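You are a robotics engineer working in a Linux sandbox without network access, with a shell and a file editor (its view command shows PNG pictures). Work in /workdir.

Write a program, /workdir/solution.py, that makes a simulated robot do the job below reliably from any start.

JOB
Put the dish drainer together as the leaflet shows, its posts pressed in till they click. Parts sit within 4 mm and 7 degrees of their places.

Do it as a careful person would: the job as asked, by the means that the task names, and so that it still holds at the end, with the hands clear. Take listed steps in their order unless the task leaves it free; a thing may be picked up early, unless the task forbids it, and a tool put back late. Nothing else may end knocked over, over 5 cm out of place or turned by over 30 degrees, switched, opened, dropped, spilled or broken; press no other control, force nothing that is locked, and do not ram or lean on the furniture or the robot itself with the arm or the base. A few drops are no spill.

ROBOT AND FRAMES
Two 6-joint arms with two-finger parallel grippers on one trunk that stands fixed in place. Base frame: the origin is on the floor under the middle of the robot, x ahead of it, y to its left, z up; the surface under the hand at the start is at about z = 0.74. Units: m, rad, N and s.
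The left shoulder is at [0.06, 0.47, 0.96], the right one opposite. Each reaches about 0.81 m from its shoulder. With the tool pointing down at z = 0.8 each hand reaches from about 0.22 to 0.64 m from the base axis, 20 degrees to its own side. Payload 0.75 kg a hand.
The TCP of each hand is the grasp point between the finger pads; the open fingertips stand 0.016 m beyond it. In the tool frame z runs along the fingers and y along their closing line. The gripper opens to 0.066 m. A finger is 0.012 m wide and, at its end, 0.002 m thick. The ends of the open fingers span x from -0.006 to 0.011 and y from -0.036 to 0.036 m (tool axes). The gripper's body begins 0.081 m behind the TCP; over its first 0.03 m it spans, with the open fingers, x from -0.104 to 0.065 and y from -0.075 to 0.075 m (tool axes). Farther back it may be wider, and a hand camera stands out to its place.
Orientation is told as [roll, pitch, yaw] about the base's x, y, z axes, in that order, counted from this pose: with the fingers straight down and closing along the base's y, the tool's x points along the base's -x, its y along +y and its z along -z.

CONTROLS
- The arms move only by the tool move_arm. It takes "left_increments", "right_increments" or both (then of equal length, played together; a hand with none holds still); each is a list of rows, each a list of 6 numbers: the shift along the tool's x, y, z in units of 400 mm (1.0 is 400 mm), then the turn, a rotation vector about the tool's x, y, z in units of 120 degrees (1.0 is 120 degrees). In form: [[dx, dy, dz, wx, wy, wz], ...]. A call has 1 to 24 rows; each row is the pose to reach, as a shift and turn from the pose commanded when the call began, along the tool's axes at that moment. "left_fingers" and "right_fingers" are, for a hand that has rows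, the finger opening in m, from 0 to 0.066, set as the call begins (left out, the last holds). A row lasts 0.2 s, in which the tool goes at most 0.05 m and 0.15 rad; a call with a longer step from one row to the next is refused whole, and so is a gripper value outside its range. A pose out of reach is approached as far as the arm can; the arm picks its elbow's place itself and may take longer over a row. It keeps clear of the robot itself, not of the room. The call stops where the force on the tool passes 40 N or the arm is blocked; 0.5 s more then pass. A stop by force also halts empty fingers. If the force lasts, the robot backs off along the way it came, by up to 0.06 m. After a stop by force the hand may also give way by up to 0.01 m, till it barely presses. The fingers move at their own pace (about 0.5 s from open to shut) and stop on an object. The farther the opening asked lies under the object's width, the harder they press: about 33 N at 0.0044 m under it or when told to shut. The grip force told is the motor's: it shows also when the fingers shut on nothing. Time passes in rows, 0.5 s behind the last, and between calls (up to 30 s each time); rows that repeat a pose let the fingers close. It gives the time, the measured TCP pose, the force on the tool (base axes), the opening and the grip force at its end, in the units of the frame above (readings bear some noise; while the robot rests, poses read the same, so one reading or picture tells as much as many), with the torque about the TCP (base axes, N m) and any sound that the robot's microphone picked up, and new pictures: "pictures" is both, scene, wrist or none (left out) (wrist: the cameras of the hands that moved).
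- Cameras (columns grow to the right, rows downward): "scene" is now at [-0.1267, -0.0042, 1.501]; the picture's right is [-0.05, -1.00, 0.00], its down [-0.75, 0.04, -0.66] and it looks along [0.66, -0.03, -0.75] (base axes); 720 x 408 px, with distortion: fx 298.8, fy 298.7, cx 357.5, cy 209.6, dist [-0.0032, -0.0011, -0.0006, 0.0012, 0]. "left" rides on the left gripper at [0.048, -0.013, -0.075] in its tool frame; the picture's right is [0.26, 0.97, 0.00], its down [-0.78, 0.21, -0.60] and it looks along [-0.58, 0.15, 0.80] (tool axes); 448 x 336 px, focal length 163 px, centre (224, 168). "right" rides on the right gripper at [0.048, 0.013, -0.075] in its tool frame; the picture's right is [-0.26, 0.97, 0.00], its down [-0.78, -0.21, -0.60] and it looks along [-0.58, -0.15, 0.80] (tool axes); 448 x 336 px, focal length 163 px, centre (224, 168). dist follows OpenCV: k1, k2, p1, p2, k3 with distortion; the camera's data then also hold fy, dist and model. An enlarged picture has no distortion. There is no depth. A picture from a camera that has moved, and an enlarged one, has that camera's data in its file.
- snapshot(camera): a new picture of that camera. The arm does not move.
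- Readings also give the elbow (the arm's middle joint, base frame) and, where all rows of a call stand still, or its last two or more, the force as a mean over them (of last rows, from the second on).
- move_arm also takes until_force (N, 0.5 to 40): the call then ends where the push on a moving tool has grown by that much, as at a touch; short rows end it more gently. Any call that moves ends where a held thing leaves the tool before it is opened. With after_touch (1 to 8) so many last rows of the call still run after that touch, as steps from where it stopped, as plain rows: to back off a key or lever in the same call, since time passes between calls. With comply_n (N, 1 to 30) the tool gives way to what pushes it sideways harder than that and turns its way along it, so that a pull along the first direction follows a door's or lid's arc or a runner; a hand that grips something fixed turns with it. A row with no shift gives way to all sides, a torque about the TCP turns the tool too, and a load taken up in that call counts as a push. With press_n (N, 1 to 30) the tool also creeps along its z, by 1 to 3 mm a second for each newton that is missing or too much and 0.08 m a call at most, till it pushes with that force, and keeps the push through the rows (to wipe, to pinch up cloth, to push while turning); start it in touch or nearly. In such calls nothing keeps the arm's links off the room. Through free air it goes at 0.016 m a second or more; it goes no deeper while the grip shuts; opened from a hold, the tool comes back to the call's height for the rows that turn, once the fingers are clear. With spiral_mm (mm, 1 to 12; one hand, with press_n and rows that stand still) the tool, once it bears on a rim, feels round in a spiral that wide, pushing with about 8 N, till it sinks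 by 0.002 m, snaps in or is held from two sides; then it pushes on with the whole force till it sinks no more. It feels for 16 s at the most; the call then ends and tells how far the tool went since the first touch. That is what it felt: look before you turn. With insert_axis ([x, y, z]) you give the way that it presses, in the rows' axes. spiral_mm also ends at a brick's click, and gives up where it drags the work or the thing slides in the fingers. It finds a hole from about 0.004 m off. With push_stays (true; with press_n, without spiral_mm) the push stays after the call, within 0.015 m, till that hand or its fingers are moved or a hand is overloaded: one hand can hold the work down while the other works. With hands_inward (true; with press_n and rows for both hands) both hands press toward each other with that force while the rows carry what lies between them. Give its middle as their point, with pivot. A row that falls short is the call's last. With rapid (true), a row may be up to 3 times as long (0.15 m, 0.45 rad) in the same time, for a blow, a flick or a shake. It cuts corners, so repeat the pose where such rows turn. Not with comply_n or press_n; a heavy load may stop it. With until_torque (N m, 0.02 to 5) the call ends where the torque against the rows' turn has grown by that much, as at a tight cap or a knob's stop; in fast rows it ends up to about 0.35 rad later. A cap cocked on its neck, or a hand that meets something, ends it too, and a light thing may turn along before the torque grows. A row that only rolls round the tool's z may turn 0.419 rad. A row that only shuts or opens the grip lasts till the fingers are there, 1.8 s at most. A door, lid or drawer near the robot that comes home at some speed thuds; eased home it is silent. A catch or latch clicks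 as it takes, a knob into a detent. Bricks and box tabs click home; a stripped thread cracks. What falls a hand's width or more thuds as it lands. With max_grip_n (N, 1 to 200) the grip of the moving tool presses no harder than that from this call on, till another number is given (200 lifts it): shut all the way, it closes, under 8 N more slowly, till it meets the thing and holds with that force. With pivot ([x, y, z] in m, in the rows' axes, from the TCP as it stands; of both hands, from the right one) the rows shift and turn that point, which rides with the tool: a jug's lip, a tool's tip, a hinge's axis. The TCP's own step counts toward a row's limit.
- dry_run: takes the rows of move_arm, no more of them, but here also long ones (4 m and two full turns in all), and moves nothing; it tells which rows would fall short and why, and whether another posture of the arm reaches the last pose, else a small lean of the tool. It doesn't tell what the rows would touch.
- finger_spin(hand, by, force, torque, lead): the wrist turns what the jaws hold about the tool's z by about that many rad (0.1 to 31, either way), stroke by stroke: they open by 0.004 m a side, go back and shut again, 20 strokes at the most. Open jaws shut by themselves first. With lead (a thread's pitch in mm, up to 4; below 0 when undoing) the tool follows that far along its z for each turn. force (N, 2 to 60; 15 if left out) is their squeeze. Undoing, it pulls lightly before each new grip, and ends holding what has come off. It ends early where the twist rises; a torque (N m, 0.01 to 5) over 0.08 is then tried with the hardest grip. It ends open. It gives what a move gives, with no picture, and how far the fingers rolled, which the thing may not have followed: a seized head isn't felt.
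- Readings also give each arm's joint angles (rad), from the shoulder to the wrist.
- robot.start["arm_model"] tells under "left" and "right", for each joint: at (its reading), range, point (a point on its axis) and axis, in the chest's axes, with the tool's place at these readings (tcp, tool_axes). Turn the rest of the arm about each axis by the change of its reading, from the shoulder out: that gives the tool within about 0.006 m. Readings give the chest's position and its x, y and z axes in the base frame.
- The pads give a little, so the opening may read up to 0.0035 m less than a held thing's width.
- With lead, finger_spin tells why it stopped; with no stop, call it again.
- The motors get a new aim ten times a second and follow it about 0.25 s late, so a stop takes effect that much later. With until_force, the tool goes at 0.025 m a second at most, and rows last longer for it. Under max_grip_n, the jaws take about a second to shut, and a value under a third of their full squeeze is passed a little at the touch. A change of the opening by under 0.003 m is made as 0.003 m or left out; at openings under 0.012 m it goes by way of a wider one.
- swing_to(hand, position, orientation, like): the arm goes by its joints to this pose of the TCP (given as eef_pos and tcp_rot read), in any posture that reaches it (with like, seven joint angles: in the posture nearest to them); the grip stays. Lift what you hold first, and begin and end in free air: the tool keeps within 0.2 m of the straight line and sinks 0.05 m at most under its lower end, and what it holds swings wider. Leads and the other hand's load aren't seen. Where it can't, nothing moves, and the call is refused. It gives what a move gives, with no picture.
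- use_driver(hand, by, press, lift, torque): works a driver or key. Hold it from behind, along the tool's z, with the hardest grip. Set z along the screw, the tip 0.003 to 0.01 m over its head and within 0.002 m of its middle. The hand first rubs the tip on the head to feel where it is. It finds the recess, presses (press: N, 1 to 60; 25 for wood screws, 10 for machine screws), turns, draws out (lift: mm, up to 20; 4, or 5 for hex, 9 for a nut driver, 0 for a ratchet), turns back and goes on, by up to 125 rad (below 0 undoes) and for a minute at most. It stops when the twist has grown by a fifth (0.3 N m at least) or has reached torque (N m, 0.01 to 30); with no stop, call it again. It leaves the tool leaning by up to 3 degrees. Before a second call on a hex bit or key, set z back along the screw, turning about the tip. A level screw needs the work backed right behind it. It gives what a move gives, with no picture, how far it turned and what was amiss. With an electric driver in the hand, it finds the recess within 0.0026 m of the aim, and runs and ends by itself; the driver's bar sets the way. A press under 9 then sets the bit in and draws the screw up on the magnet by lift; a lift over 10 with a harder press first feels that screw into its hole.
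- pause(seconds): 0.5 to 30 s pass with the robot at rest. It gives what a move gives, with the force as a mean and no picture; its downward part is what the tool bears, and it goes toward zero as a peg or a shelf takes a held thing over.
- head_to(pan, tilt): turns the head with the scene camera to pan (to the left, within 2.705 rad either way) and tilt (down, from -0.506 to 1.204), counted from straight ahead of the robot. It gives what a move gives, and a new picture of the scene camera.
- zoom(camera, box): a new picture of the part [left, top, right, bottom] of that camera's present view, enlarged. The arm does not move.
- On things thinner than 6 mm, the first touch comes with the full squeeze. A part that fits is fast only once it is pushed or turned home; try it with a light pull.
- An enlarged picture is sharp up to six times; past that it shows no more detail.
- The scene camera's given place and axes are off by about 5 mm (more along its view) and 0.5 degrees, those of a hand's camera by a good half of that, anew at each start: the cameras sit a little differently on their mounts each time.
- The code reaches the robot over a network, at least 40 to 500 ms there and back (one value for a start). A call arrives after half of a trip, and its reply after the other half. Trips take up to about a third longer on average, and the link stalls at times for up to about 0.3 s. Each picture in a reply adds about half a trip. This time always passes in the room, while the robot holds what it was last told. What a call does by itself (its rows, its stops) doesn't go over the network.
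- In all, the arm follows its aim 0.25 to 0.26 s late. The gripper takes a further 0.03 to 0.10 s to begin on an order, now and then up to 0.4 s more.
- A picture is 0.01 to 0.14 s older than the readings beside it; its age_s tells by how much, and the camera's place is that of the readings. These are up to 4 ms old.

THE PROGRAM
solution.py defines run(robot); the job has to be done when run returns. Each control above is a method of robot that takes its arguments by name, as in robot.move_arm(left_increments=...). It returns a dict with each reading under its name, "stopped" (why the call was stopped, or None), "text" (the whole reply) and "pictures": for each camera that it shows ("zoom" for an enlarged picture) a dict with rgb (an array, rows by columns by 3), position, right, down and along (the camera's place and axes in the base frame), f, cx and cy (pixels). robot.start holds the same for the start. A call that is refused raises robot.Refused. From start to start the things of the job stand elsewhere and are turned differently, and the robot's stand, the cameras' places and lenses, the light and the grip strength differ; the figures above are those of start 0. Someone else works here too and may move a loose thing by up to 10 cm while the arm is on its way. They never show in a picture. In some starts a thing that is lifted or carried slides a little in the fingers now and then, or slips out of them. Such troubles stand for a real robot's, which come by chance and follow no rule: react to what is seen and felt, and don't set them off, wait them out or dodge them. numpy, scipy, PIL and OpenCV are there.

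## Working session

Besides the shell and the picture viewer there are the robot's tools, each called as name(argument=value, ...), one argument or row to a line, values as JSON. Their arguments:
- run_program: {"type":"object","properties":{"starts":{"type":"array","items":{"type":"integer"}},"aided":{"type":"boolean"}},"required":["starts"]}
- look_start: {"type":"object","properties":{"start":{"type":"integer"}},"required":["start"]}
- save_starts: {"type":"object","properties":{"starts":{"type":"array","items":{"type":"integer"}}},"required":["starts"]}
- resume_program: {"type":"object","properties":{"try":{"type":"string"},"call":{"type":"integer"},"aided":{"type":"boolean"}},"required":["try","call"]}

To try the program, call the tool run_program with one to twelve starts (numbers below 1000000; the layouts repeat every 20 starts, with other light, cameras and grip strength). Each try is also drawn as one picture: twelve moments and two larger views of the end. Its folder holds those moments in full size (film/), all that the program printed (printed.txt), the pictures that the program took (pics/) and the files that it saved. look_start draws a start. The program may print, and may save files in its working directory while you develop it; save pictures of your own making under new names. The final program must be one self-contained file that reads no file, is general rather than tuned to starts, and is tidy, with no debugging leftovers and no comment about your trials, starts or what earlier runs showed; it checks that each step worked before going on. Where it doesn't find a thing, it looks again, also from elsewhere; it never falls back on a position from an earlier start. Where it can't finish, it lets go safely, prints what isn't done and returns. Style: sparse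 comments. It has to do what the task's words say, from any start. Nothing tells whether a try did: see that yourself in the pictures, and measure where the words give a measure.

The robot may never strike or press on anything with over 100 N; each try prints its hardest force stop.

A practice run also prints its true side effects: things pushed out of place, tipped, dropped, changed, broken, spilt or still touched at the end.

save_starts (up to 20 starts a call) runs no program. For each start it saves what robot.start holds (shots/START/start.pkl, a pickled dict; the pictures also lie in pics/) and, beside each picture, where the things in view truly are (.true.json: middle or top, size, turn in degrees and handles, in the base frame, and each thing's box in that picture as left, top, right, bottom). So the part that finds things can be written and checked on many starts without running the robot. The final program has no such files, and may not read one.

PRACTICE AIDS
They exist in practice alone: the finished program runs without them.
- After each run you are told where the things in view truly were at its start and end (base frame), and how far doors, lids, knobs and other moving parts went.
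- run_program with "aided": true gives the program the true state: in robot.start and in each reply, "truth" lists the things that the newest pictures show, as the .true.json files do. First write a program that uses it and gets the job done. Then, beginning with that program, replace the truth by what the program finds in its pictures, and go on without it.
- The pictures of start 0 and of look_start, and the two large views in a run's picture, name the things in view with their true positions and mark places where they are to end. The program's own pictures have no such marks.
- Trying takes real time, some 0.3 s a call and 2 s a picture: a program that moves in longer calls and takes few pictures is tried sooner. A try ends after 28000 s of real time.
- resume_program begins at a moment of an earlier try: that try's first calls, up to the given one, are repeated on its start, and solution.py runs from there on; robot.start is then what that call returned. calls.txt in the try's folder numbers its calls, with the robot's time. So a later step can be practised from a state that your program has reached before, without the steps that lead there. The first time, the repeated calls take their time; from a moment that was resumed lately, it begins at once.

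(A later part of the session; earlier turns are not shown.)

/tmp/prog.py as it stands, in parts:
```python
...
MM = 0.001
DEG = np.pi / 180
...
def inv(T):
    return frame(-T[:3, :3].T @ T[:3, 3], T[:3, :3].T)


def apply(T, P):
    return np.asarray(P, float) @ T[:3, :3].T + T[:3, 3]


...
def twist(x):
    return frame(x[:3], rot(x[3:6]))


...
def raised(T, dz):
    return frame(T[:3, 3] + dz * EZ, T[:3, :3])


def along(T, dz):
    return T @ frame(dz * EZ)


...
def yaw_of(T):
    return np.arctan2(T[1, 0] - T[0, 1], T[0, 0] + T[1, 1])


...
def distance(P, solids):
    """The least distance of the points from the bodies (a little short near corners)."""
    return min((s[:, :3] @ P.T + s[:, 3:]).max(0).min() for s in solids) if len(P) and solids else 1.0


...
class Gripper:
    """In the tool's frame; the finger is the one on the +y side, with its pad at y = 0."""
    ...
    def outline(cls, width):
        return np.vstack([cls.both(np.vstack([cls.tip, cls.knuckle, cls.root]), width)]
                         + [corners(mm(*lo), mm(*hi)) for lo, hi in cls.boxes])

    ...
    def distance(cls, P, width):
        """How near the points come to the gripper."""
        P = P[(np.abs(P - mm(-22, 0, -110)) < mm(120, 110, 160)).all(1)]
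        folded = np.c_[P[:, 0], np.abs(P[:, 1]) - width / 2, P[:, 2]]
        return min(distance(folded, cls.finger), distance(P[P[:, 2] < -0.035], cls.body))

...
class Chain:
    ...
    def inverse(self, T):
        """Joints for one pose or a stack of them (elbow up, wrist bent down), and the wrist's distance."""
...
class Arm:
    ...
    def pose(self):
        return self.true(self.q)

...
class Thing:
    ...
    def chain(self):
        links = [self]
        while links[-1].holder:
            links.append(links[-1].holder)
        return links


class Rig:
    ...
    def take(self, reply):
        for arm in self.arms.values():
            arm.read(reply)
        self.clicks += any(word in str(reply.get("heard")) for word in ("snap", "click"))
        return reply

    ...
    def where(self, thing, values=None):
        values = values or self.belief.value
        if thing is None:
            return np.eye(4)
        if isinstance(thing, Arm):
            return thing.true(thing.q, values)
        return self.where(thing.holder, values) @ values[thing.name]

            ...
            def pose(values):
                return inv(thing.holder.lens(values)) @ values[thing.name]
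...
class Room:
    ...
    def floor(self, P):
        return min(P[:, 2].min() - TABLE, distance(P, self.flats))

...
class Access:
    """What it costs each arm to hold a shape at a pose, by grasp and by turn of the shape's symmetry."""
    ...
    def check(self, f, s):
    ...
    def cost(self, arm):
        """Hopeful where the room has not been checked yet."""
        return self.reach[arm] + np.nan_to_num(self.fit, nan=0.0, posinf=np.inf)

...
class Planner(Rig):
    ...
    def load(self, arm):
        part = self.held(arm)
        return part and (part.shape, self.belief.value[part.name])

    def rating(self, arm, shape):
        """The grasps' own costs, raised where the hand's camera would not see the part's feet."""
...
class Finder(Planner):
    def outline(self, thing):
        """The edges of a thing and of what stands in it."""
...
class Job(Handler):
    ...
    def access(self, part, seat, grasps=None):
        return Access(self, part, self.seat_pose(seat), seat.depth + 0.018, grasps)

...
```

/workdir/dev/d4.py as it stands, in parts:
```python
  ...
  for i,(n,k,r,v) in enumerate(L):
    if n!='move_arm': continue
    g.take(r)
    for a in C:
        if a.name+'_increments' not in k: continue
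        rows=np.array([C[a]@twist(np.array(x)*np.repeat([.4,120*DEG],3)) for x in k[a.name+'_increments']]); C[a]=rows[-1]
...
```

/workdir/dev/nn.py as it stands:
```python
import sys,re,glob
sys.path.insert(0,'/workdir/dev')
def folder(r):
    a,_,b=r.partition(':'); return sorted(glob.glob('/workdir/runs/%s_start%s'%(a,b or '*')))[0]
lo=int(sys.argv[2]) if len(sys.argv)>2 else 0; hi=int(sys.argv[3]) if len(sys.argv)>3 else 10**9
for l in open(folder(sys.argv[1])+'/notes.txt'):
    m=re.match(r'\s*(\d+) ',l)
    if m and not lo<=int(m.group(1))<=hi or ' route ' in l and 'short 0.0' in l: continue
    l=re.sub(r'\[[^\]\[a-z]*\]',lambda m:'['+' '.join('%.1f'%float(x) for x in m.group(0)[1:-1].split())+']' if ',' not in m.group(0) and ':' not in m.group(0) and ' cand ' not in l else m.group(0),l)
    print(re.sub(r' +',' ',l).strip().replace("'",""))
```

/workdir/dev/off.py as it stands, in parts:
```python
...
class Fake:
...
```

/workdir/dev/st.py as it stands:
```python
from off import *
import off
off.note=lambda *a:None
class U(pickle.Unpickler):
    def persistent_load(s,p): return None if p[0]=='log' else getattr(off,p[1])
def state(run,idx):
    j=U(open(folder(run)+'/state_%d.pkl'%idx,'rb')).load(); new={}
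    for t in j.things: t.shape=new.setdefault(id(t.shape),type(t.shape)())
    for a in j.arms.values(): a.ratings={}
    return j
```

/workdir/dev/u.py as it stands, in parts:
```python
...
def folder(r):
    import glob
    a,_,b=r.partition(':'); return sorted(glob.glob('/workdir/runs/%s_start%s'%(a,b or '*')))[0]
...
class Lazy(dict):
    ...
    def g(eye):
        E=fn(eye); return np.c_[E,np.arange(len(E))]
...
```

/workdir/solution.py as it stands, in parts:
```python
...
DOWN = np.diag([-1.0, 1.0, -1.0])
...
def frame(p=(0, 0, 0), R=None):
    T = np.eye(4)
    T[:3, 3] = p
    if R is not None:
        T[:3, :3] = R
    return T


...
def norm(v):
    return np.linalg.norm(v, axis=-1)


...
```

```bash
cd /workdir/dev; cat > d5.py <<'E'
from off import *
run,side=sys.argv[1:3]; lo,hi=map(int,sys.argv[3].split('-'))
L=load(run); g=Job(Fake(L[0][2])); a=g.arms[side]; C=a.reading
for i,(n,k,r,v) in enumerate(L[:hi+1]):
    if n!='move_arm': continue
    g.take(r)
    if side+'_increments' not in k: continue
    rows=np.array([C@twist(np.array(x)*np.repeat([.4,120*DEG],3)) for x in k[side+'_increments']]); C=rows[-1]
    q,far=a.chain.inverse(rows)
    if i>=lo: print(i,len(rows),'%.1f'%(r['clock']-t),'q1 %.3f q2 %.3f'%tuple(a.q[1:3]),'lead',((q[-1]-a.q)*1e3).round(0),'max q1 %.3f far %.4f'%(q[:,1].max(),far.max()),'Fz %.0f'%a.force[2])
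    t=r['clock']
E
python d5.py 024:50 right 752-792; echo; python d5.py 024:58 right 630-670 | awk '$0~/max q1 1.1[6-9]|max q1 1.2/'
```

```text
752 4 3.0 q1 0.837 q2 1.122 lead [  0. -46. -12.  15.   1.  -8.] max q1 0.805 far 0.5436 Fz -3
753 24 6.1 q1 0.878 q2 0.725 lead [ -3.  -5. -18.  30.  -4. -13.] max q1 0.874 far 0.5861 Fz -0
754 9 2.7 q1 1.136 q2 0.587 lead [ -0.  -6. -18.  13.  -7.   8.] max q1 1.130 far 0.5953 Fz 1
758 3 3.7 q1 1.158 q2 0.556 lead [ 2. -7. -7. 26. -5. -7.] max q1 1.152 far 0.5964 Fz 2
759 3 1.5 q1 1.163 q2 0.544 lead [  1. -13.  -6.  34.  -5. -16.] max q1 1.151 far 0.5970 Fz 1
760 3 1.5 q1 1.166 q2 0.545 lead [  2. -31. -12.  29.   6. -12.] max q1 1.137 far 0.5972 Fz -0
761 3 1.4 q1 1.161 q2 0.555 lead [  2. -34. -23.  18.  16.   8.] max q1 1.133 far 0.5973 Fz 1
762 3 1.6 q1 1.158 q2 0.557 lead [  2. -37. -28.  17.  13.   9.] max q1 1.125 far 0.5974 Fz -0
763 3 1.5 q1 1.154 q2 0.539 lead [  1. -36. -19.  21.   3.   2.] max q1 1.120 far 0.5979 Fz -2
764 2 1.3 q1 1.157 q2 0.547 lead [  1. -42.   6.  19.  -6.   1.] max q1 1.117 far 0.5965 Fz -1
765 2 1.2 q1 1.158 q2 0.554 lead [  1. -46.  -0.  21.  -5.  -0.] max q1 1.113 far 0.5961 Fz -1
766 3 1.5 q1 1.157 q2 0.552 lead [  1. -48.  -9.  22.  -6.  -3.] max q1 1.111 far 0.5967 Fz -1
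767 2 1.3 q1 1.156 q2 0.543 lead [  1. -49.  -5.  27.  -8.  -6.] max q1 1.109 far 0.5970 Fz -2
768 4 1.7 q1 1.165 q2 0.547 lead [ 1.  0. -9. 15.  1.  3.] max q1 1.166 far 0.5970 Fz 4
769 4 1.6 q1 1.171 q2 0.539 lead [ 1. -3. -1. 12. -4.  2.] max q1 1.168 far 0.5970 Fz 5
770 4 1.7 q1 1.169 q2 0.546 lead [-2. -1. -8. 15. 23. -5.] max q1 1.168 far 0.5969 Fz 8
771 4 1.7 q1 1.169 q2 0.540 lead [-1. -1. -2.  9. 18. -2.] max q1 1.168 far 0.5969 Fz 9
775 4 3.8 q1 1.165 q2 0.558 lead [ -3.   3. -20.  15.  14.  -7.] max q1 1.168 far 0.5969 Fz 7
776 4 1.6 q1 1.170 q2 0.553 lead [ -4.  -2. -15.  18.   5.   1.] max q1 1.168 far 0.5969 Fz 2
777 4 1.7 q1 1.170 q2 0.560 lead [ -2.  -2. -21.   4.  18.  15.] max q1 1.168 far 0.5969 Fz 4
778 4 1.8 q1 1.178 q2 0.564 lead [ -2.   1. -26.  11.  14.   5.] max q1 1.180 far 0.5969 Fz 1
782 2 3.5 q1 1.179 q2 0.572 lead [ -3.   0. -13.   6.  16.   4.] max q1 1.180 far 0.5958 Fz 8
783 3 1.4 q1 1.180 q2 0.570 lead [-2. 10. -1. 11. 21. -2.] max q1 1.190 far 0.5953 Fz 11
784 3 1.5 q1 1.179 q2 0.569 lead [ -5.  18.   4.  23.   7. -18.] max q1 1.197 far 0.5951 Fz 12
785 2 1.3 q1 1.177 q2 0.576 lead [-2. 10. -3.  0. 13.  3.] max q1 1.187 far 0.5951 Fz 12
786 4 2.1 q1 1.176 q2 0.578 lead [-2. 12. -5. -8. 13. 12.] max q1 1.187 far 0.5951 Fz 1
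787 6 2.1 q1 1.052 q2 0.873 lead [   1.  -31.  -83. -135.   92.  149.] max q1 1.130 far 0.5926 Fz -3
788 7 2.3 q1 0.976 q2 0.997 lead [   1.  -22.  -78. -125.  106.  127.] max q1 1.012 far 0.5706 Fz -1
789 8 2.5 q1 0.915 q2 1.092 lead [   1.  -24.  -68. -110.   97.  105.] max q1 0.946 far 0.5572 Fz -0
790 9 2.8 q1 0.901 q2 1.076 lead [   2.  -26.  -99. -169.   93.  184.] max q1 0.889 far 0.5603 Fz -2
791 4 1.7 q1 0.898 q2 1.042 lead [   1.   11. -109. -132.  109.  144.] max q1 0.909 far 0.5651 Fz 0
792 3 1.5 q1 0.898 q2 1.013 lead [   3.   20. -111. -126.  104.  145.] max q1 0.918 far 0.5684 Fz 2

658 4 1.6 q1 1.196 q2 0.508 lead [ -1. -17.  45.   7. -23. -13.] max q1 1.179 far 0.5963 Fz 2
659 3 1.4 q1 1.195 q2 0.509 lead [ -1.  -6.  53.   3. -19.  -4.] max q1 1.189 far 0.5958 Fz 6
660 3 1.4 q1 1.193 q2 0.511 lead [  1.   8.  62.   0. -12.  -2.] max q1 1.201 far 0.5951 Fz 11
661 3 1.4 q1 1.192 q2 0.518 lead [-1. 18. 63.  2. -1. -6.] max q1 1.210 far 0.5947 Fz 14
662 2 1.2 q1 1.194 q2 0.513 lead [-0.  6. 13. -1. -4. -1.] max q1 1.200 far 0.5977 Fz 5
663 4 2.2 q1 1.196 q2 0.516 lead [-1.  4. 10. -0. -1.  1.] max q1 1.200 far 0.5977 Fz -1
```

```bash
cd /workdir/dev; python - <<'E'
from u import *
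L=load('024:50'); k=L[787][1]
open('/workdir/solution.py','w').write('''
import numpy as np
K=%r
def show(tag,r): print(tag,r['right_eef_pos'],r['right_tcp_rot'],r['right_joint angles'],r['right_ft_force'],r['stopped'])
def run(robot):
    show('start',robot.start)
    r=robot.dry_run(**K); print(r['text'])
    r=robot.dry_run(right_increments=[[0,0,0,0,0,0]]); print(r['text'])
    r=robot.move_arm(right_increments=[[0,0,0,0,0,0]]); show('still',r)
    r=robot.move_arm(right_increments=K['right_increments'][:1]); show('row1',r)
    r=robot.move_arm(right_increments=[[0,0,-0.05,0,0,0],[0,0,-0.1,0,0,0],[0,0,-0.1,0,0,0]]); show('back',r)
    for _ in range(2):
        t=r['clock']
        r=robot.swing_to(hand='right',position=list(r['right_eef_pos']),orientation=list(r['right_tcp_rot']),like=list(r['right_joint angles'])); show('swing %%.1f'%%(r['clock']-t),r)
    print(r['text'][-500:])
''' % k)
E
grep -n "^78[5-7]" ../runs/024_start50/calls.txt | cut -c1-150
```

```text
785:785 1263.0 s move_arm
786:786 1265.1 s move_arm
787:787 1267.2 s move_arm
```

resume_program(
  try="024_start50",
  call=786,
)

```text
start 50: the program ran to its end; ended at 1270 s after 7 calls; force stops 0; side effects: drainer hoop is still touched; picture: runs/025_start50/film.png
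truly, at the start (base frame, m): drainer base middle [0.527, 0.012, 0.753], turned -93.0 degrees; plate hoop middle [0.526, 0.426, 0.794], turned -89.0 degrees; plate hoop middle [0.527, 0.39, 0.794], turned -89.0 degrees; plate hoop middle [0.527, 0.354, 0.794], turned -89.0 degrees; plate hoop middle [0.528, 0.318, 0.794], turned -89.0 degrees; plate hoop middle [0.529, 0.282, 0.794], turned -89.0 degrees; plate hoop middle [0.529, 0.246, 0.794], turned -89.0 degrees; teal cutlery cup middle [0.453, -0.419, 0.79], turned 165.0 degrees; cup divider middle [0.503, -0.213, 0.8], turned -92.0 degrees; cup divider middle [0.451, -0.211, 0.8], turned -92.0 degrees; yellow sponge dish middle [0.389, -0.296, 0.761], turned 68.0 degrees; teal glass post middle [0.608, -0.22, 0.807], turned -92.0 degrees; teal glass post middle [0.606, -0.276, 0.807], turned -92.0 degrees; teal glass post middle [0.604, -0.332, 0.807], turned -92.0 degrees; teal glass post middle [0.602, -0.388, 0.807], turned -92.0 degrees; folded teal t-shirt middle [0.505, -0.755, 0.771], turned -89.0 degrees
truly, at the end (base frame, m): drainer base middle [0.527, 0.011, 0.753], turned -93.0 degrees; plate hoop middle [0.503, 0.155, 0.792], turned -93.0 degrees; plate hoop middle [0.501, 0.126, 0.792], turned -93.0 degrees; plate hoop middle [0.5, 0.096, 0.792], turned -93.0 degrees; plate hoop middle [0.498, 0.066, 0.792], turned -93.0 degrees; plate hoop middle [0.496, 0.036, 0.792], turned -93.0 degrees; plate hoop middle [0.495, 0.006, 0.792], turned -93.0 degrees; teal cutlery cup middle [0.488, -0.111, 0.788], turned -93.0 degrees; cup divider middle [0.505, -0.113, 0.802], turned 87.0 degrees; cup divider middle [0.471, -0.111, 0.802], turned -93.0 degrees; yellow sponge dish middle [0.493,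 -0.043, 0.761], turned -92.0 degrees; teal glass post middle [0.607, 0.133, 0.806], turned 10.0 degrees; teal glass post middle [0.603, 0.05, 0.806], turned 14.0 degrees; teal glass post middle [0.602, -0.335, 0.807], turned -92.0 degrees; teal glass post middle [0.6, -0.391, 0.807], turned -92.0 degrees; drainer leaflet middle [0.813, -0.022, 0.873], turned -104.0 degrees
start [0.6033, 0.0488, 0.8467] [-0.049, -0.93, 1.011] [0.712, 1.175, 0.0, 0.578, 0.4, 0.506, -0.534] [4.5, 2.0, 0.3] None
every row is in reach
every row is in reach
still [0.6033, 0.0487, 0.8465] [-0.049, -0.93, 1.011] [0.712, 1.175, 0.0, 0.579, 0.4, 0.506, -0.534] [3.7, 2.4, -0.4] None
row1 [0.6, 0.0411, 0.8241] [-0.058, -0.936, 1.016] [0.707, 1.154, 0.0, 0.702, 0.497, 0.408, -0.649] [8.7, 6.4, -3.3] None
back [0.5801, 0.0148, 0.848] [-0.061, -0.944, 1.016] [0.695, 0.949, 0.0, 1.038, 0.735, 0.297, -0.902] [5.3, 5.0, -2.7] None
swing 1.0 [0.579, 0.0138, 0.8424] [-0.056, -0.934, 1.012] [0.695, 0.955, 0.0, 1.04, 0.73, 0.3, -0.899] [0.9, 0.3, 1.4] None
swing 0.8 [0.5778, 0.013, 0.8363] [-0.056, -0.927, 1.013] [0.695, 0.962, 0.0, 1.042, 0.731, 0.298, -0.902] [-0.7, -0.3, 1.4] None
.138, 1.143, -0.257]
left_elbow: [0.1481, 0.475, 1.2531]
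right_eef_pos: [0.5778, 0.013, 0.8363]
right_tcp_rot: [-0.056, -0.927, 1.013]
right_ft_force: [-0.7, -0.3, 1.4]
right_ft_torque: [0.02, -0.04, -0.04]
right_grip_width: 0.0294
right_grasp_force: 0.1
right_joint angles: [0.695, 0.962, 0.0, 1.042, 0.731, 0.298, -0.902]
right_elbow: [0.2751, -0.2911, 1.0832]
chest position: [0.0001, -0.0001, 0.9601]
chest axes: [[1.0, 0.0, 0.0], [0.0, 1.0, 0.0], [0.0, 0.0, 1.0]]
head pan, tilt: [-0.002, 0.948]
```

```bash
cd /workdir/dev; python - <<'E'
from u import *
L=load('024:50'); k=L[787][1]
print(k['right_increments'][0],L[785][1],L[784][1])
open('/workdir/solution.py','w').write('''
import numpy as np
K=%r
def show(tag,r): print(tag,r['right_eef_pos'],r['right_tcp_rot'],r['right_joint angles'],r['right_ft_force'],r['stopped'])
def run(robot):
    show('start',robot.start)
    r=robot.dry_run(right_increments=[[0,0,0.01*k,0,0,0] for k in range(1,8)]); print(r['text'])
    row=np.array(K['right_increments'][0])/6
    for k in range(6):
        r=robot.move_arm(right_increments=[row.tolist()]*2); show('part',r)
''' % k)
E
```

```text
[-0.0566046, -0.0069353, -0.039329, 0.0059869, -0.017711, -0.0023659] {'right_increments': [[-0.0174509, -0.0005154, -0.0083569, 0.0046876, -0.0046198, -0.0023057], [-0.0174509, -0.0005154, -0.0083569, 0.0046876, -0.0046198, -0.0023057]]} {'right_increments': [[0.0162871, -0.0020811, 0.0076684, 0.000726, 0.004483, -0.0018964], [0.0162871, -0.0020811, 0.0076684, 0.000726, 0.004483, -0.0018964], [0.0162871, -0.0020811, 0.0076684, 0.000726, 0.004483, -0.0018964]]}
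```

resume_program(
  try="024_start50",
  call=786,
)

```text
start 50: the program ran to its end; ended at 1272 s after 7 calls; force stops 0; side effects: none; picture: runs/026_start50/film.png
truly, at the start (base frame, m): drainer base middle [0.527, 0.012, 0.753], turned -93.0 degrees; plate hoop middle [0.526, 0.426, 0.794], turned -89.0 degrees; plate hoop middle [0.527, 0.39, 0.794], turned -89.0 degrees; plate hoop middle [0.527, 0.354, 0.794], turned -89.0 degrees; plate hoop middle [0.528, 0.318, 0.794], turned -89.0 degrees; plate hoop middle [0.529, 0.282, 0.794], turned -89.0 degrees; plate hoop middle [0.529, 0.246, 0.794], turned -89.0 degrees; teal cutlery cup middle [0.453, -0.419, 0.79], turned 165.0 degrees; cup divider middle [0.503, -0.213, 0.8], turned -92.0 degrees; cup divider middle [0.451, -0.211, 0.8], turned -92.0 degrees; yellow sponge dish middle [0.389, -0.296, 0.761], turned 68.0 degrees; teal glass post middle [0.608, -0.22, 0.807], turned -92.0 degrees; teal glass post middle [0.606, -0.276, 0.807], turned -92.0 degrees; teal glass post middle [0.604, -0.332, 0.807], turned -92.0 degrees; teal glass post middle [0.602, -0.388, 0.807], turned -92.0 degrees; folded teal t-shirt middle [0.505, -0.755, 0.771], turned -89.0 degrees
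truly, at the end (base frame, m): drainer base middle [0.527, 0.011, 0.753], turned -93.0 degrees; plate hoop middle [0.503, 0.155, 0.792], turned -93.0 degrees; plate hoop middle [0.501, 0.126, 0.792], turned -93.0 degrees; plate hoop middle [0.5, 0.096, 0.792], turned -93.0 degrees; plate hoop middle [0.498, 0.066, 0.792], turned -93.0 degrees; plate hoop middle [0.496, 0.038, 0.792], turned -93.0 degrees; plate hoop middle [0.495, 0.004, 0.792], turned -93.0 degrees; teal cutlery cup middle [0.488, -0.111, 0.788], turned -93.0 degrees; cup divider middle [0.505, -0.113, 0.802], turned 87.0 degrees; cup divider middle [0.471, -0.111, 0.802], turned -93.0 degrees; yellow sponge dish middle [0.493, -0.043, 0.761], turned -92.0 degrees; teal glass post middle [0.607, 0.133, 0.806], turned 10.0 degrees; teal glass post middle [0.603, 0.05, 0.806], turned 14.0 degrees; teal glass post middle [0.602, -0.335, 0.807], turned -92.0 degrees; teal glass post middle [0.6, -0.391, 0.807], turned -92.0 degrees; drainer leaflet middle [0.813, -0.022, 0.873], turned -104.0 degrees
start [0.6033, 0.0488, 0.8467] [-0.049, -0.93, 1.011] [0.712, 1.175, 0.0, 0.578, 0.4, 0.506, -0.534] [4.5, 2.0, 0.3] None
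right hand would fall short: row 4, 5, 6, 7 (row 4: joint 2 at its end (1 is at the shoulder); short by 0.006 m and 0.0 rad; no clear posture reaches the last pose from here)
part [0.5982, 0.0411, 0.8067] [-0.042, -0.916, 1.005] [0.707, 1.19, 0.0, 0.677, 0.496, 0.417, -0.642] [8.1, 6.3, -1.7] None
part [0.5976, 0.0405, 0.805] [-0.037, -0.916, 1.002] [0.707, 1.189, 0.0, 0.688, 0.508, 0.41, -0.653] [8.2, 5.3, -3.6] None
part [0.5982, 0.0399, 0.8087] [-0.042, -0.921, 1.0] [0.707, 1.176, 0.0, 0.703, 0.508, 0.4, -0.653] [8.6, 5.6, -3.4] None
part [0.5987, 0.04, 0.8122] [-0.047, -0.927, 1.005] [0.707, 1.171, 0.0, 0.705, 0.51, 0.4, -0.658] [5.4, 5.1, -2.9] None
part [0.5983, 0.0402, 0.8183] [-0.052, -0.932, 1.014] [0.707, 1.155, 0.0, 0.717, 0.52, 0.398, -0.672] [8.0, 7.0, -2.6] None
part [0.5995, 0.04, 0.8231] [-0.063, -0.939, 1.019] [0.707, 1.147, 0.0, 0.723, 0.513, 0.394, -0.667] [7.9, 6.4, -3.4] None
```

```bash
cd /workdir/dev; python - <<'E'
from u import *
L=load('024:50'); K=[(i,L[i][1]) for i in range(768,788) if L[i][0]=='move_arm']
open('/workdir/solution.py','w').write('''
import numpy as np, re
K=%r
def probe(robot):
    return [re.findall('short by [^;]*',robot.dry_run(right_increments=[row])['text']) for row in ([-1.0,0,0.8,0,0,0],[-0.75,0,-0.3,0,0,0])]
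def run(robot):
    print(probe(robot))
    for i,k in K:
        r=robot.move_arm(**k); print(i,r['right_eef_pos'],r['right_ft_force'][2],probe(robot))
''' % K)
E
cat > d6.py <<'E'
from off import *
L=load('024:50'); side='right'; g=Job(Fake(L[0][2])); a=g.arms[side]; C=a.reading
for i,(n,k,r,v) in enumerate(L[:788]):
    if n!='move_arm' or side+'_increments' not in k: continue
    C=C@twist(np.array(k[side+'_increments'][-1])*np.repeat([.4,120*DEG],3))
    if i>=767: print(i,(C[:3,3]*1e3).round(0),[round(a.chain.inverse(C@frame(np.array(x)*.4))[1]-.6058,3) for x in ([-1,0,.8],[-.75,0,-.3])])
E
python d6.py
```

```text
767 [605.  54. 909.] [np.float64(0.487), np.float64(0.149)]
768 [602.  52. 865.] [np.float64(0.487), np.float64(0.149)]
769 [603.  52. 864.] [np.float64(0.486), np.float64(0.148)]
770 [602.  51. 862.] [np.float64(0.487), np.float64(0.15)]
771 [601.  49. 860.] [np.float64(0.487), np.float64(0.153)]
775 [606.  51. 866.] [np.float64(0.486), np.float64(0.144)]
776 [609.  51. 869.] [np.float64(0.485), np.float64(0.14)]
777 [608.  51. 868.] [np.float64(0.485), np.float64(0.141)]
778 [607.  51. 859.] [np.float64(0.485), np.float64(0.141)]
782 [606.  48. 851.] [np.float64(0.484), np.float64(0.14)]
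783 [602.  47. 838.] [np.float64(0.485), np.float64(0.143)]
784 [602.  45. 831.] [np.float64(0.484), np.float64(0.142)]
785 [603.  47. 838.] [np.float64(0.484), np.float64(0.142)]
786 [603.  47. 838.] [np.float64(0.484), np.float64(0.142)]
787 [596.  33. 875.] [np.float64(0.471), np.float64(0.136)]
```

resume_program(
  try="024_start50",
  call=767,
)

```text
start 50: the program ran to its end; ended at 1266 s after 44 calls; force stops 0; side effects: none; picture: runs/027_start50/film.png
truly, at the start (base frame, m): drainer base middle [0.527, 0.012, 0.753], turned -93.0 degrees; plate hoop middle [0.526, 0.426, 0.794], turned -89.0 degrees; plate hoop middle [0.527, 0.39, 0.794], turned -89.0 degrees; plate hoop middle [0.527, 0.354, 0.794], turned -89.0 degrees; plate hoop middle [0.528, 0.318, 0.794], turned -89.0 degrees; plate hoop middle [0.529, 0.282, 0.794], turned -89.0 degrees; plate hoop middle [0.529, 0.246, 0.794], turned -89.0 degrees; teal cutlery cup middle [0.453, -0.419, 0.79], turned 165.0 degrees; cup divider middle [0.503, -0.213, 0.8], turned -92.0 degrees; cup divider middle [0.451, -0.211, 0.8], turned -92.0 degrees; yellow sponge dish middle [0.389, -0.296, 0.761], turned 68.0 degrees; teal glass post middle [0.608, -0.22, 0.807], turned -92.0 degrees; teal glass post middle [0.606, -0.276, 0.807], turned -92.0 degrees; teal glass post middle [0.604, -0.332, 0.807], turned -92.0 degrees; teal glass post middle [0.602, -0.388, 0.807], turned -92.0 degrees; folded teal t-shirt middle [0.505, -0.755, 0.771], turned -89.0 degrees
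truly, at the end (base frame, m): drainer base middle [0.527, 0.011, 0.753], turned -93.0 degrees; plate hoop middle [0.503, 0.154, 0.792], turned -93.0 degrees; plate hoop middle [0.501, 0.126, 0.792], turned -93.0 degrees; plate hoop middle [0.5, 0.096, 0.792], turned -93.0 degrees; plate hoop middle [0.498, 0.066, 0.792], turned -93.0 degrees; plate hoop middle [0.496, 0.036, 0.792], turned -93.0 degrees; plate hoop middle [0.495, 0.006, 0.792], turned -93.0 degrees; teal cutlery cup middle [0.488, -0.111, 0.788], turned -93.0 degrees; cup divider middle [0.505, -0.113, 0.802], turned 87.0 degrees; cup divider middle [0.471, -0.111, 0.802], turned -93.0 degrees; yellow sponge dish middle [0.493, -0.043, 0.761], turned -92.0 degrees; teal glass post middle [0.607, 0.133, 0.806], turned 10.0 degrees; teal glass post middle [0.626, 0.1, 0.767], turned -28.0 degrees; teal glass post middle [0.602, -0.335, 0.807], turned -92.0 degrees; teal glass post middle [0.6, -0.391, 0.807], turned -92.0 degrees; drainer leaflet middle [0.813, -0.022, 0.873], turned -104.0 degrees
[['short by 0.503 m and 0.0 rad'], ['short by 0.289 m and 0.0 rad']]
768 [0.6025, 0.0494, 0.8607] 5.2 [['short by 0.507 m and 0.0 rad'], ['short by 0.289 m and 0.0 rad']]
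769 [0.6032, 0.0498, 0.8607] 4.6 [['short by 0.507 m and 0.0 rad'], ['short by 0.289 m and 0.0 rad']]
770 [0.6031, 0.0498, 0.8606] 8.1 [['short by 0.507 m and 0.0 rad'], ['short by 0.295 m and 0.0 rad']]
771 [0.6027, 0.0496, 0.8606] 8.1 [['short by 0.507 m and 0.0 rad'], ['short by 0.295 m and 0.0 rad']]
775 [0.605, 0.0507, 0.8602] 4.8 [['short by 0.506 m and 0.0 rad'], ['short by 0.289 m and 0.0 rad']]
776 [0.6062, 0.0505, 0.8604] 3.0 [['short by 0.506 m and 0.0 rad'], ['short by 0.289 m and 0.0 rad']]
777 [0.6064, 0.051, 0.8602] 5.7 [['short by 0.506 m and 0.0 rad'], ['short by 0.289 m and 0.0 rad']]
778 [0.6064, 0.0515, 0.86] 8.3 [['short by 0.508 m and 0.0 rad'], ['short by 0.289 m and 0.0 rad']]
782 [0.6061, 0.0511, 0.8597] 10.0 [['short by 0.507 m and 0.0 rad'], ['short by 0.289 m and 0.0 rad']]
783 [0.6053, 0.0515, 0.8594] 13.9 [['short by 0.508 m and 0.0 rad'], ['short by 0.289 m and 0.0 rad']]
784 [0.6054, 0.0512, 0.8593] 15.3 [['short by 0.509 m and 0.0 rad'], ['short by 0.289 m and 0.0 rad']]
785 [0.6052, 0.0514, 0.8593] 13.8 [['short by 0.508 m and 0.0 rad'], ['short by 0.289 m and 0.0 rad']]
786 [0.6042, 0.0516, 0.8584] -0.6 [['short by 0.486 m and 0.0 rad'], ['short by 0.236 m and 0.0 rad']]
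787 [0.5892, 0.0276, 0.8332] -3.0 [['short by 0.474 m and 0.0 rad'], ['short by 0.192 m and 0.0 rad']]
```

```bash
cd /workdir/dev; python - <<'E'
from off import *
L=load('024:50'); g=Job(Fake(L[0][2])); a=g.arms['right']; C=a.reading
for i,(n,k,r,v) in enumerate(L[:787]):
    if n=='move_arm' and 'right_increments' in k: C=C@twist(np.array(k['right_increments'][-1])*np.repeat([.4,120*DEG],3))
pos=C[:3,3].tolist(); ori=Rotation.from_matrix(C[:3,:3]@DOWN.T).as_euler('xyz').tolist()
down=(C[:3,:3].T@[0,0,-1]/400).tolist()
open('/workdir/solution.py','w').write('''
import numpy as np, re
POS=%r; ORI=%r; DN=np.array(%r+[0,0,0])
def probe(robot):
    return re.findall('short by ([^ ]*)',robot.dry_run(right_increments=[[-1.0,0,0.8,0,0,0]])['text'])
def run(robot):
    def show(tag,r): print(tag,r['right_eef_pos'][2],r['right_joint angles'][3],r['right_ft_force'][2],r['right_grip_width'],probe(robot)); return r
    def anchor(r): return show('swing',robot.swing_to(hand='right',position=POS,orientation=ORI,like=list(r['right_joint angles'])))
    r=show('start',robot.start); r=anchor(r)
    for d in (-12,-6,0,4,8):
        robot.move_arm(right_increments=[[0]*6]*5,right_fingers=0.0)
        r=show('push %%d'%%d,robot.move_arm(right_increments=[(d*DN).tolist()]*3))
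        r=show('  open',robot.move_arm(right_increments=[[0]*6]*4,right_fingers=0.0295))
        r=anchor(r)
''' % (pos,ori,down))
E
cat > d7.py <<'E'
from u import *
import sys
for run in sys.argv[1:]:
    L=pickle.load(open(folder(run)+'/log.pkl','rb')); out=[]; last=None
    for i,(n,k,r,v) in enumerate(L):
        if n!='move_arm': continue
        for s in ('left','right'):
            if last and k.get(s+'_fingers',0)>0.01 and last[s+'_grasp_force']>5: out.append('%.0f'%np.linalg.norm(last[s+'_ft_force'])+'/%.0f'%last[s+'_ft_force'][2])
        last=r
    print(run,*out)
E
python d7.py 024:50 024:58 024:46 024:48 024:52 024:56 023:20 023:24
```

```text
024:50 6/4 4/4 8/2 10/8 5/4 9/9 9/8 8/6 9/8 8/7 4/0 8/8 13/12 7/1
024:58 8/7 5/4 3/0 1/0 5/3 7/7 4/3 8/3 8/8 7/6 7/5 2/2 9/8 8/6
024:46 6/4 4/3 9/8 9/9 10/9 9/7 6/6 6/6 9/9 7/7 4/1 6/6 7/7 7/7
024:48 5/2 6/6 6/5 3/2 4/4 5/4 5/4 6/4 6/6 8/6 9/0 4/2 8/3 7/7 9/9
024:52 8/8 3/3 4/4 8/7 8/4 9/5 8/8 7/7 9/9 6/6 5/-0 4/3 6/3 7/2 14/14
024:56 7/2 7/7 8/8 7/5 11/11 9/8 11/10 6/4 9/2 5/5 5/5 3/1 10/10 3/1 6/4 11/11
023:20 10/8 8/7 9/8 7/2 5/4 10/9 8/8 6/5 8/8 7/0 12/1 13/8 11/-0 12/11 13/5 4/3
023:24 3/-0 9/6 8/7 9/8 7/6 8/7 6/2 8/0 6/5 9/9 3/1 4/3 5/4 7/6 10/9
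```

resume_program(
  try="024_start50",
  call=786,
)

```text
start 50: the program ran to its end; ended at 1299 s after 38 calls; force stops 0; side effects: none; picture: runs/028_start50/film.png
truly, at the start (base frame, m): drainer base middle [0.527, 0.012, 0.753], turned -93.0 degrees; plate hoop middle [0.526, 0.426, 0.794], turned -89.0 degrees; plate hoop middle [0.527, 0.39, 0.794], turned -89.0 degrees; plate hoop middle [0.527, 0.354, 0.794], turned -89.0 degrees; plate hoop middle [0.528, 0.318, 0.794], turned -89.0 degrees; plate hoop middle [0.529, 0.282, 0.794], turned -89.0 degrees; plate hoop middle [0.529, 0.246, 0.794], turned -89.0 degrees; teal cutlery cup middle [0.453, -0.419, 0.79], turned 165.0 degrees; cup divider middle [0.503, -0.213, 0.8], turned -92.0 degrees; cup divider middle [0.451, -0.211, 0.8], turned -92.0 degrees; yellow sponge dish middle [0.389, -0.296, 0.761], turned 68.0 degrees; teal glass post middle [0.608, -0.22, 0.807], turned -92.0 degrees; teal glass post middle [0.606, -0.276, 0.807], turned -92.0 degrees; teal glass post middle [0.604, -0.332, 0.807], turned -92.0 degrees; teal glass post middle [0.602, -0.388, 0.807], turned -92.0 degrees; folded teal t-shirt middle [0.505, -0.755, 0.771], turned -89.0 degrees
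truly, at the end (base frame, m): drainer base middle [0.527, 0.011, 0.753], turned -93.0 degrees; plate hoop middle [0.503, 0.156, 0.792], turned -93.0 degrees; plate hoop middle [0.501, 0.126, 0.792], turned -93.0 degrees; plate hoop middle [0.5, 0.096, 0.792], turned -93.0 degrees; plate hoop middle [0.498, 0.066, 0.792], turned -93.0 degrees; plate hoop middle [0.496, 0.036, 0.792], turned -93.0 degrees; plate hoop middle [0.495, 0.006, 0.792], turned -93.0 degrees; teal cutlery cup middle [0.488, -0.112, 0.788], turned -93.0 degrees; cup divider middle [0.504, -0.113, 0.802], turned 87.0 degrees; cup divider middle [0.47, -0.111, 0.802], turned -93.0 degrees; yellow sponge dish middle [0.492, -0.043, 0.761], turned -92.0 degrees; teal glass post middle [0.608, 0.133, 0.806], turned 10.0 degrees; teal glass post middle [0.603, 0.049, 0.806], turned 12.0 degrees; teal glass post middle [0.602, -0.335, 0.807], turned -92.0 degrees; teal glass post middle [0.6, -0.391, 0.807], turned -92.0 degrees; drainer leaflet middle [0.813, -0.022, 0.873], turned -104.0 degrees
start 0.8467 0.578 0.3 0.0294 ['0.493']
swing 0.8376 0.581 3.7 0.0294 ['0.509']
push -12 0.8384 0.576 0.5 0.0132 ['0.507']
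  open 0.8373 0.574 0.9 0.0291 ['0.507']
swing 0.8384 0.576 2.1 0.0291 ['0.509']
push -6 0.8386 0.578 4.2 0.0129 ['0.507']
  open 0.8368 0.578 0.5 0.0291 ['0.507']
swing 0.8367 0.579 2.5 0.0291 ['0.509']
push 0 0.8367 0.581 0.6 0.0132 ['0.509']
  open 0.8371 0.581 3.2 0.0291 ['0.509']
swing 0.8375 0.581 3.0 0.0291 ['0.509']
push 4 0.8377 0.581 6.3 0.0132 ['0.509']
  open 0.8379 0.581 3.4 0.0291 ['0.509']
swing 0.8377 0.581 2.0 0.0291 ['0.509']
push 8 0.8379 0.581 10.6 0.0132 ['0.51']
  open 0.8332 0.592 2.5 0.0291 ['0.51']
swing 0.8322 0.593 2.3 0.0291 ['0.509']
```

```bash
cd /workdir/dev; sed -i 's/for d in (-12,-6,0,4,8):/for d in (10,13,16,20):/' ../solution.py; cat >> ../solution.py <<'E'
    for d in (16,):
        robot.move_arm(right_increments=[[0]*6]*5,right_fingers=0.0)
        r=show('push %d'%d,robot.move_arm(right_increments=[(d*DN).tolist()]*3))
        r=show('  open moving',robot.move_arm(right_increments=[(-0.3*DN).tolist()]*4,right_fingers=0.0295))
E
```

```text
(no output)
```

resume_program(
  try="024_start50",
  call=786,
)

```text
start 50: the program ran to its end; ended at 1299 s after 36 calls; force stops 0; side effects: none; picture: runs/029_start50/film.png
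truly, at the start (base frame, m): drainer base middle [0.527, 0.012, 0.753], turned -93.0 degrees; plate hoop middle [0.526, 0.426, 0.794], turned -89.0 degrees; plate hoop middle [0.527, 0.39, 0.794], turned -89.0 degrees; plate hoop middle [0.527, 0.354, 0.794], turned -89.0 degrees; plate hoop middle [0.528, 0.318, 0.794], turned -89.0 degrees; plate hoop middle [0.529, 0.282, 0.794], turned -89.0 degrees; plate hoop middle [0.529, 0.246, 0.794], turned -89.0 degrees; teal cutlery cup middle [0.453, -0.419, 0.79], turned 165.0 degrees; cup divider middle [0.503, -0.213, 0.8], turned -92.0 degrees; cup divider middle [0.451, -0.211, 0.8], turned -92.0 degrees; yellow sponge dish middle [0.389, -0.296, 0.761], turned 68.0 degrees; teal glass post middle [0.608, -0.22, 0.807], turned -92.0 degrees; teal glass post middle [0.606, -0.276, 0.807], turned -92.0 degrees; teal glass post middle [0.604, -0.332, 0.807], turned -92.0 degrees; teal glass post middle [0.602, -0.388, 0.807], turned -92.0 degrees; folded teal t-shirt middle [0.505, -0.755, 0.771], turned -89.0 degrees
truly, at the end (base frame, m): drainer base middle [0.533, 0.016, 0.753], turned -91.0 degrees; plate hoop middle [0.504, 0.16, 0.792], turned -91.0 degrees; plate hoop middle [0.503, 0.13, 0.792], turned -91.0 degrees; plate hoop middle [0.503, 0.1, 0.792], turned -91.0 degrees; plate hoop middle [0.502, 0.07, 0.792], turned -91.0 degrees; plate hoop middle [0.501, 0.04, 0.792], turned -91.0 degrees; plate hoop middle [0.501, 0.01, 0.792], turned -91.0 degrees; teal cutlery cup middle [0.498, -0.107, 0.788], turned -91.0 degrees; cup divider middle [0.514, -0.108, 0.802], turned 89.0 degrees; cup divider middle [0.48, -0.107, 0.802], turned -91.0 degrees; yellow sponge dish middle [0.5, -0.039,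 0.761], turned -91.0 degrees; teal glass post middle [0.61, 0.14, 0.806], turned 11.0 degrees; teal glass post middle [0.608, 0.057, 0.806], turned 11.0 degrees; teal glass post middle [0.602, -0.335, 0.807], turned -92.0 degrees; teal glass post middle [0.6, -0.391, 0.807], turned -92.0 degrees; drainer leaflet middle [0.813, -0.022, 0.873], turned -104.0 degrees
start 0.8467 0.578 0.3 0.0294 ['0.493']
swing 0.8376 0.581 3.7 0.0294 ['0.509']
push 10 0.8382 0.578 1.2 0.0132 ['0.51']
  open 0.8379 0.583 3.2 0.0291 ['0.51']
swing 0.8367 0.581 1.1 0.0291 ['0.509']
push 13 0.8357 0.585 3.1 0.0134 ['0.511']
  open 0.8363 0.588 3.9 0.0294 ['0.511']
swing 0.8337 0.588 2.2 0.0294 ['0.509']
push 16 0.8352 0.588 1.5 0.0137 ['0.512']
  open 0.8378 0.585 4.9 0.0297 ['0.512']
swing 0.8362 0.583 2.2 0.0297 ['0.509']
push 20 0.8357 0.588 5.7 0.0134 ['0.513']
  open 0.8369 0.59 1.5 0.0294 ['0.499']
swing 0.8352 0.588 2.2 0.0294 ['0.509']
push 16 0.8356 0.586 1.6 0.0132 ['0.512']
  open moving 0.8445 0.572 5.9 0.0291 ['0.512']
```

```bash
cd /workdir/dev; python nn.py 024:58 383 412 | cut -c1-130 | grep -v "draw\|feed"; cat > f9.py <<'E'
from st import *
j=state('024:58',383); p=j.dish; a=j.arms['right']
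src=Access(j,p,j.where(p),0.02); tgt=j.access(p,j.places[p][0]); rows=[]
print(apply(inv(j.where(j.post_board)),j.where(p)[:3,3])/MM,(yaw_of(j.where(p))-yaw_of(j.where(j.post_board)))/DEG)
for f,g in enumerate(p.shape.grasps):
    tgt.check(f,0); tgt.check(f,1)
    for s in range(2):
        if np.isfinite(src.reach[a][f,s]) and np.isfinite(j.rating(a,p.shape)[f]):
            T=src.tools[f,s]; cl=[]
            for U,w in ((T,g.opening),(along(T,-.025),g.opening),(along(T,-.05),g.opening),(raised(T,.02),g.width)):
                cl+=[(round(Gripper.distance(apply(inv(U),apply(j.where(th),th.shape.cloud)),w)/MM,1),th.name) for th in j.things if th is not p]+[(round(src.room.floor(apply(U,Gripper.outline(w)))/MM,1),'floor')]
            rows.append((min(cl),f,s,g.pose[:3,3]/MM,np.arccos(-g.pose[2,2])/DEG,tgt.cost(a)[f].min(),src.reach[a][f,s]))
for r in sorted(rows,key=lambda r:-r[0][0])[:12]: print(*r)
E
python f9.py
```

```text
383 see hoop 6 [scene, left] 0 s0.73 n230 x1.7
383 PLACED hoop 6 [0.9 0.2 0.5]
384 TROUBLE no hand can bring the sponge dish to its place
387 see base [scene] 0 s0.75 n403 x0.5
388 see hoop board [scene] 0 s0.85 n351 x1.1
389 see post board [scene] 0 s0.76 n212 x1.3
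390 see cutlery cup [scene] 0 s0.96 n291 x0.9
391 see sponge dish [scene] 0 s0.77 n191 x0.6
392 TROUBLE no hand can bring the sponge dish to its place
393 see base [scene] 0 s0.76 n403 x0.5
394 see hoop board [scene] 0 s0.85 n351 x0.5
395 see post board [scene] 0 s0.76 n212 x1.3
396 see cutlery cup [scene] 0 s0.96 n291 x0.6
397 see sponge dish [scene] 0 s0.77 n191 x0.6
397 FETCH sponge dish right 1.87 lean 13 [-1.5 40.5 26.5]
401 see sponge dish [right, scene] 0 s0.76 n358 x1.6
408 grip 1.8 [0.2 -0.1 -0.2] [-0.2 0.1 -0.1]
409 DELIVER sponge dish 0.01 True
[-66.54  23.55   8.79] -86.92279002355785
(np.float64(0.2), 'divider 2') 101 0 [-10.48  40.5   26.47] 11.999999999999986 0.00898424470826231 0.062076874480958055
(np.float64(-0.6), 'post 1') 81 1 [-3.  40.5 26. ] 0.0 1.458010725200563e-05 0.00038650322736748737
(np.float64(-0.8), 'divider 2') 82 0 [ 4.39 40.5  25.22] 11.999999999999986 0.009873401236661038 0.10943421392091253
(np.float64(-0.8), 'divider 2') 83 0 [-1.48 40.5  26.47] 11.999999999999986 0.00958089956750615 0.08604342528254898
(np.float64(-1.7), 'post 1') 20 1 [23.5   1.69 26.43] 36.0 inf 0.106850409300133
(np.float64(-1.7), 'post 1') 21 1 [23.5   6.54 22.9 ] 36.0 inf 0.10543593974771569
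(np.float64(-2.0), 'divider 2') 100 0 [-4.61 40.5  25.22] 11.999999999999986 0.009244610714909873 0.08190882022065588
(np.float64(-2.1), 'divider 2') 114 1 [10.48 40.5  26.47] 11.999999999999986 0.006722939844130047 0.0224327655178145
(np.float64(-3.2), 'divider 2') 78 1 [ 1.48 40.5  26.47] 11.999999999999986 0.007246671180206988 0.02424315770051744
(np.float64(-3.4), 'post 1') 82 1 [ 4.39 40.5  25.22] 11.999999999999986 0.009873401236661038 0.002876528271495661
(np.float64(-3.4), 'post 1') 100 1 [-4.61 40.5  25.22] 11.999999999999986 0.009244610714909873 0.003044488847238595
(np.float64(-3.7), 'post 1') 83 1 [-1.48 40.5  26.47] 11.999999999999986 0.00958089956750615 0.0029790676780996027
```

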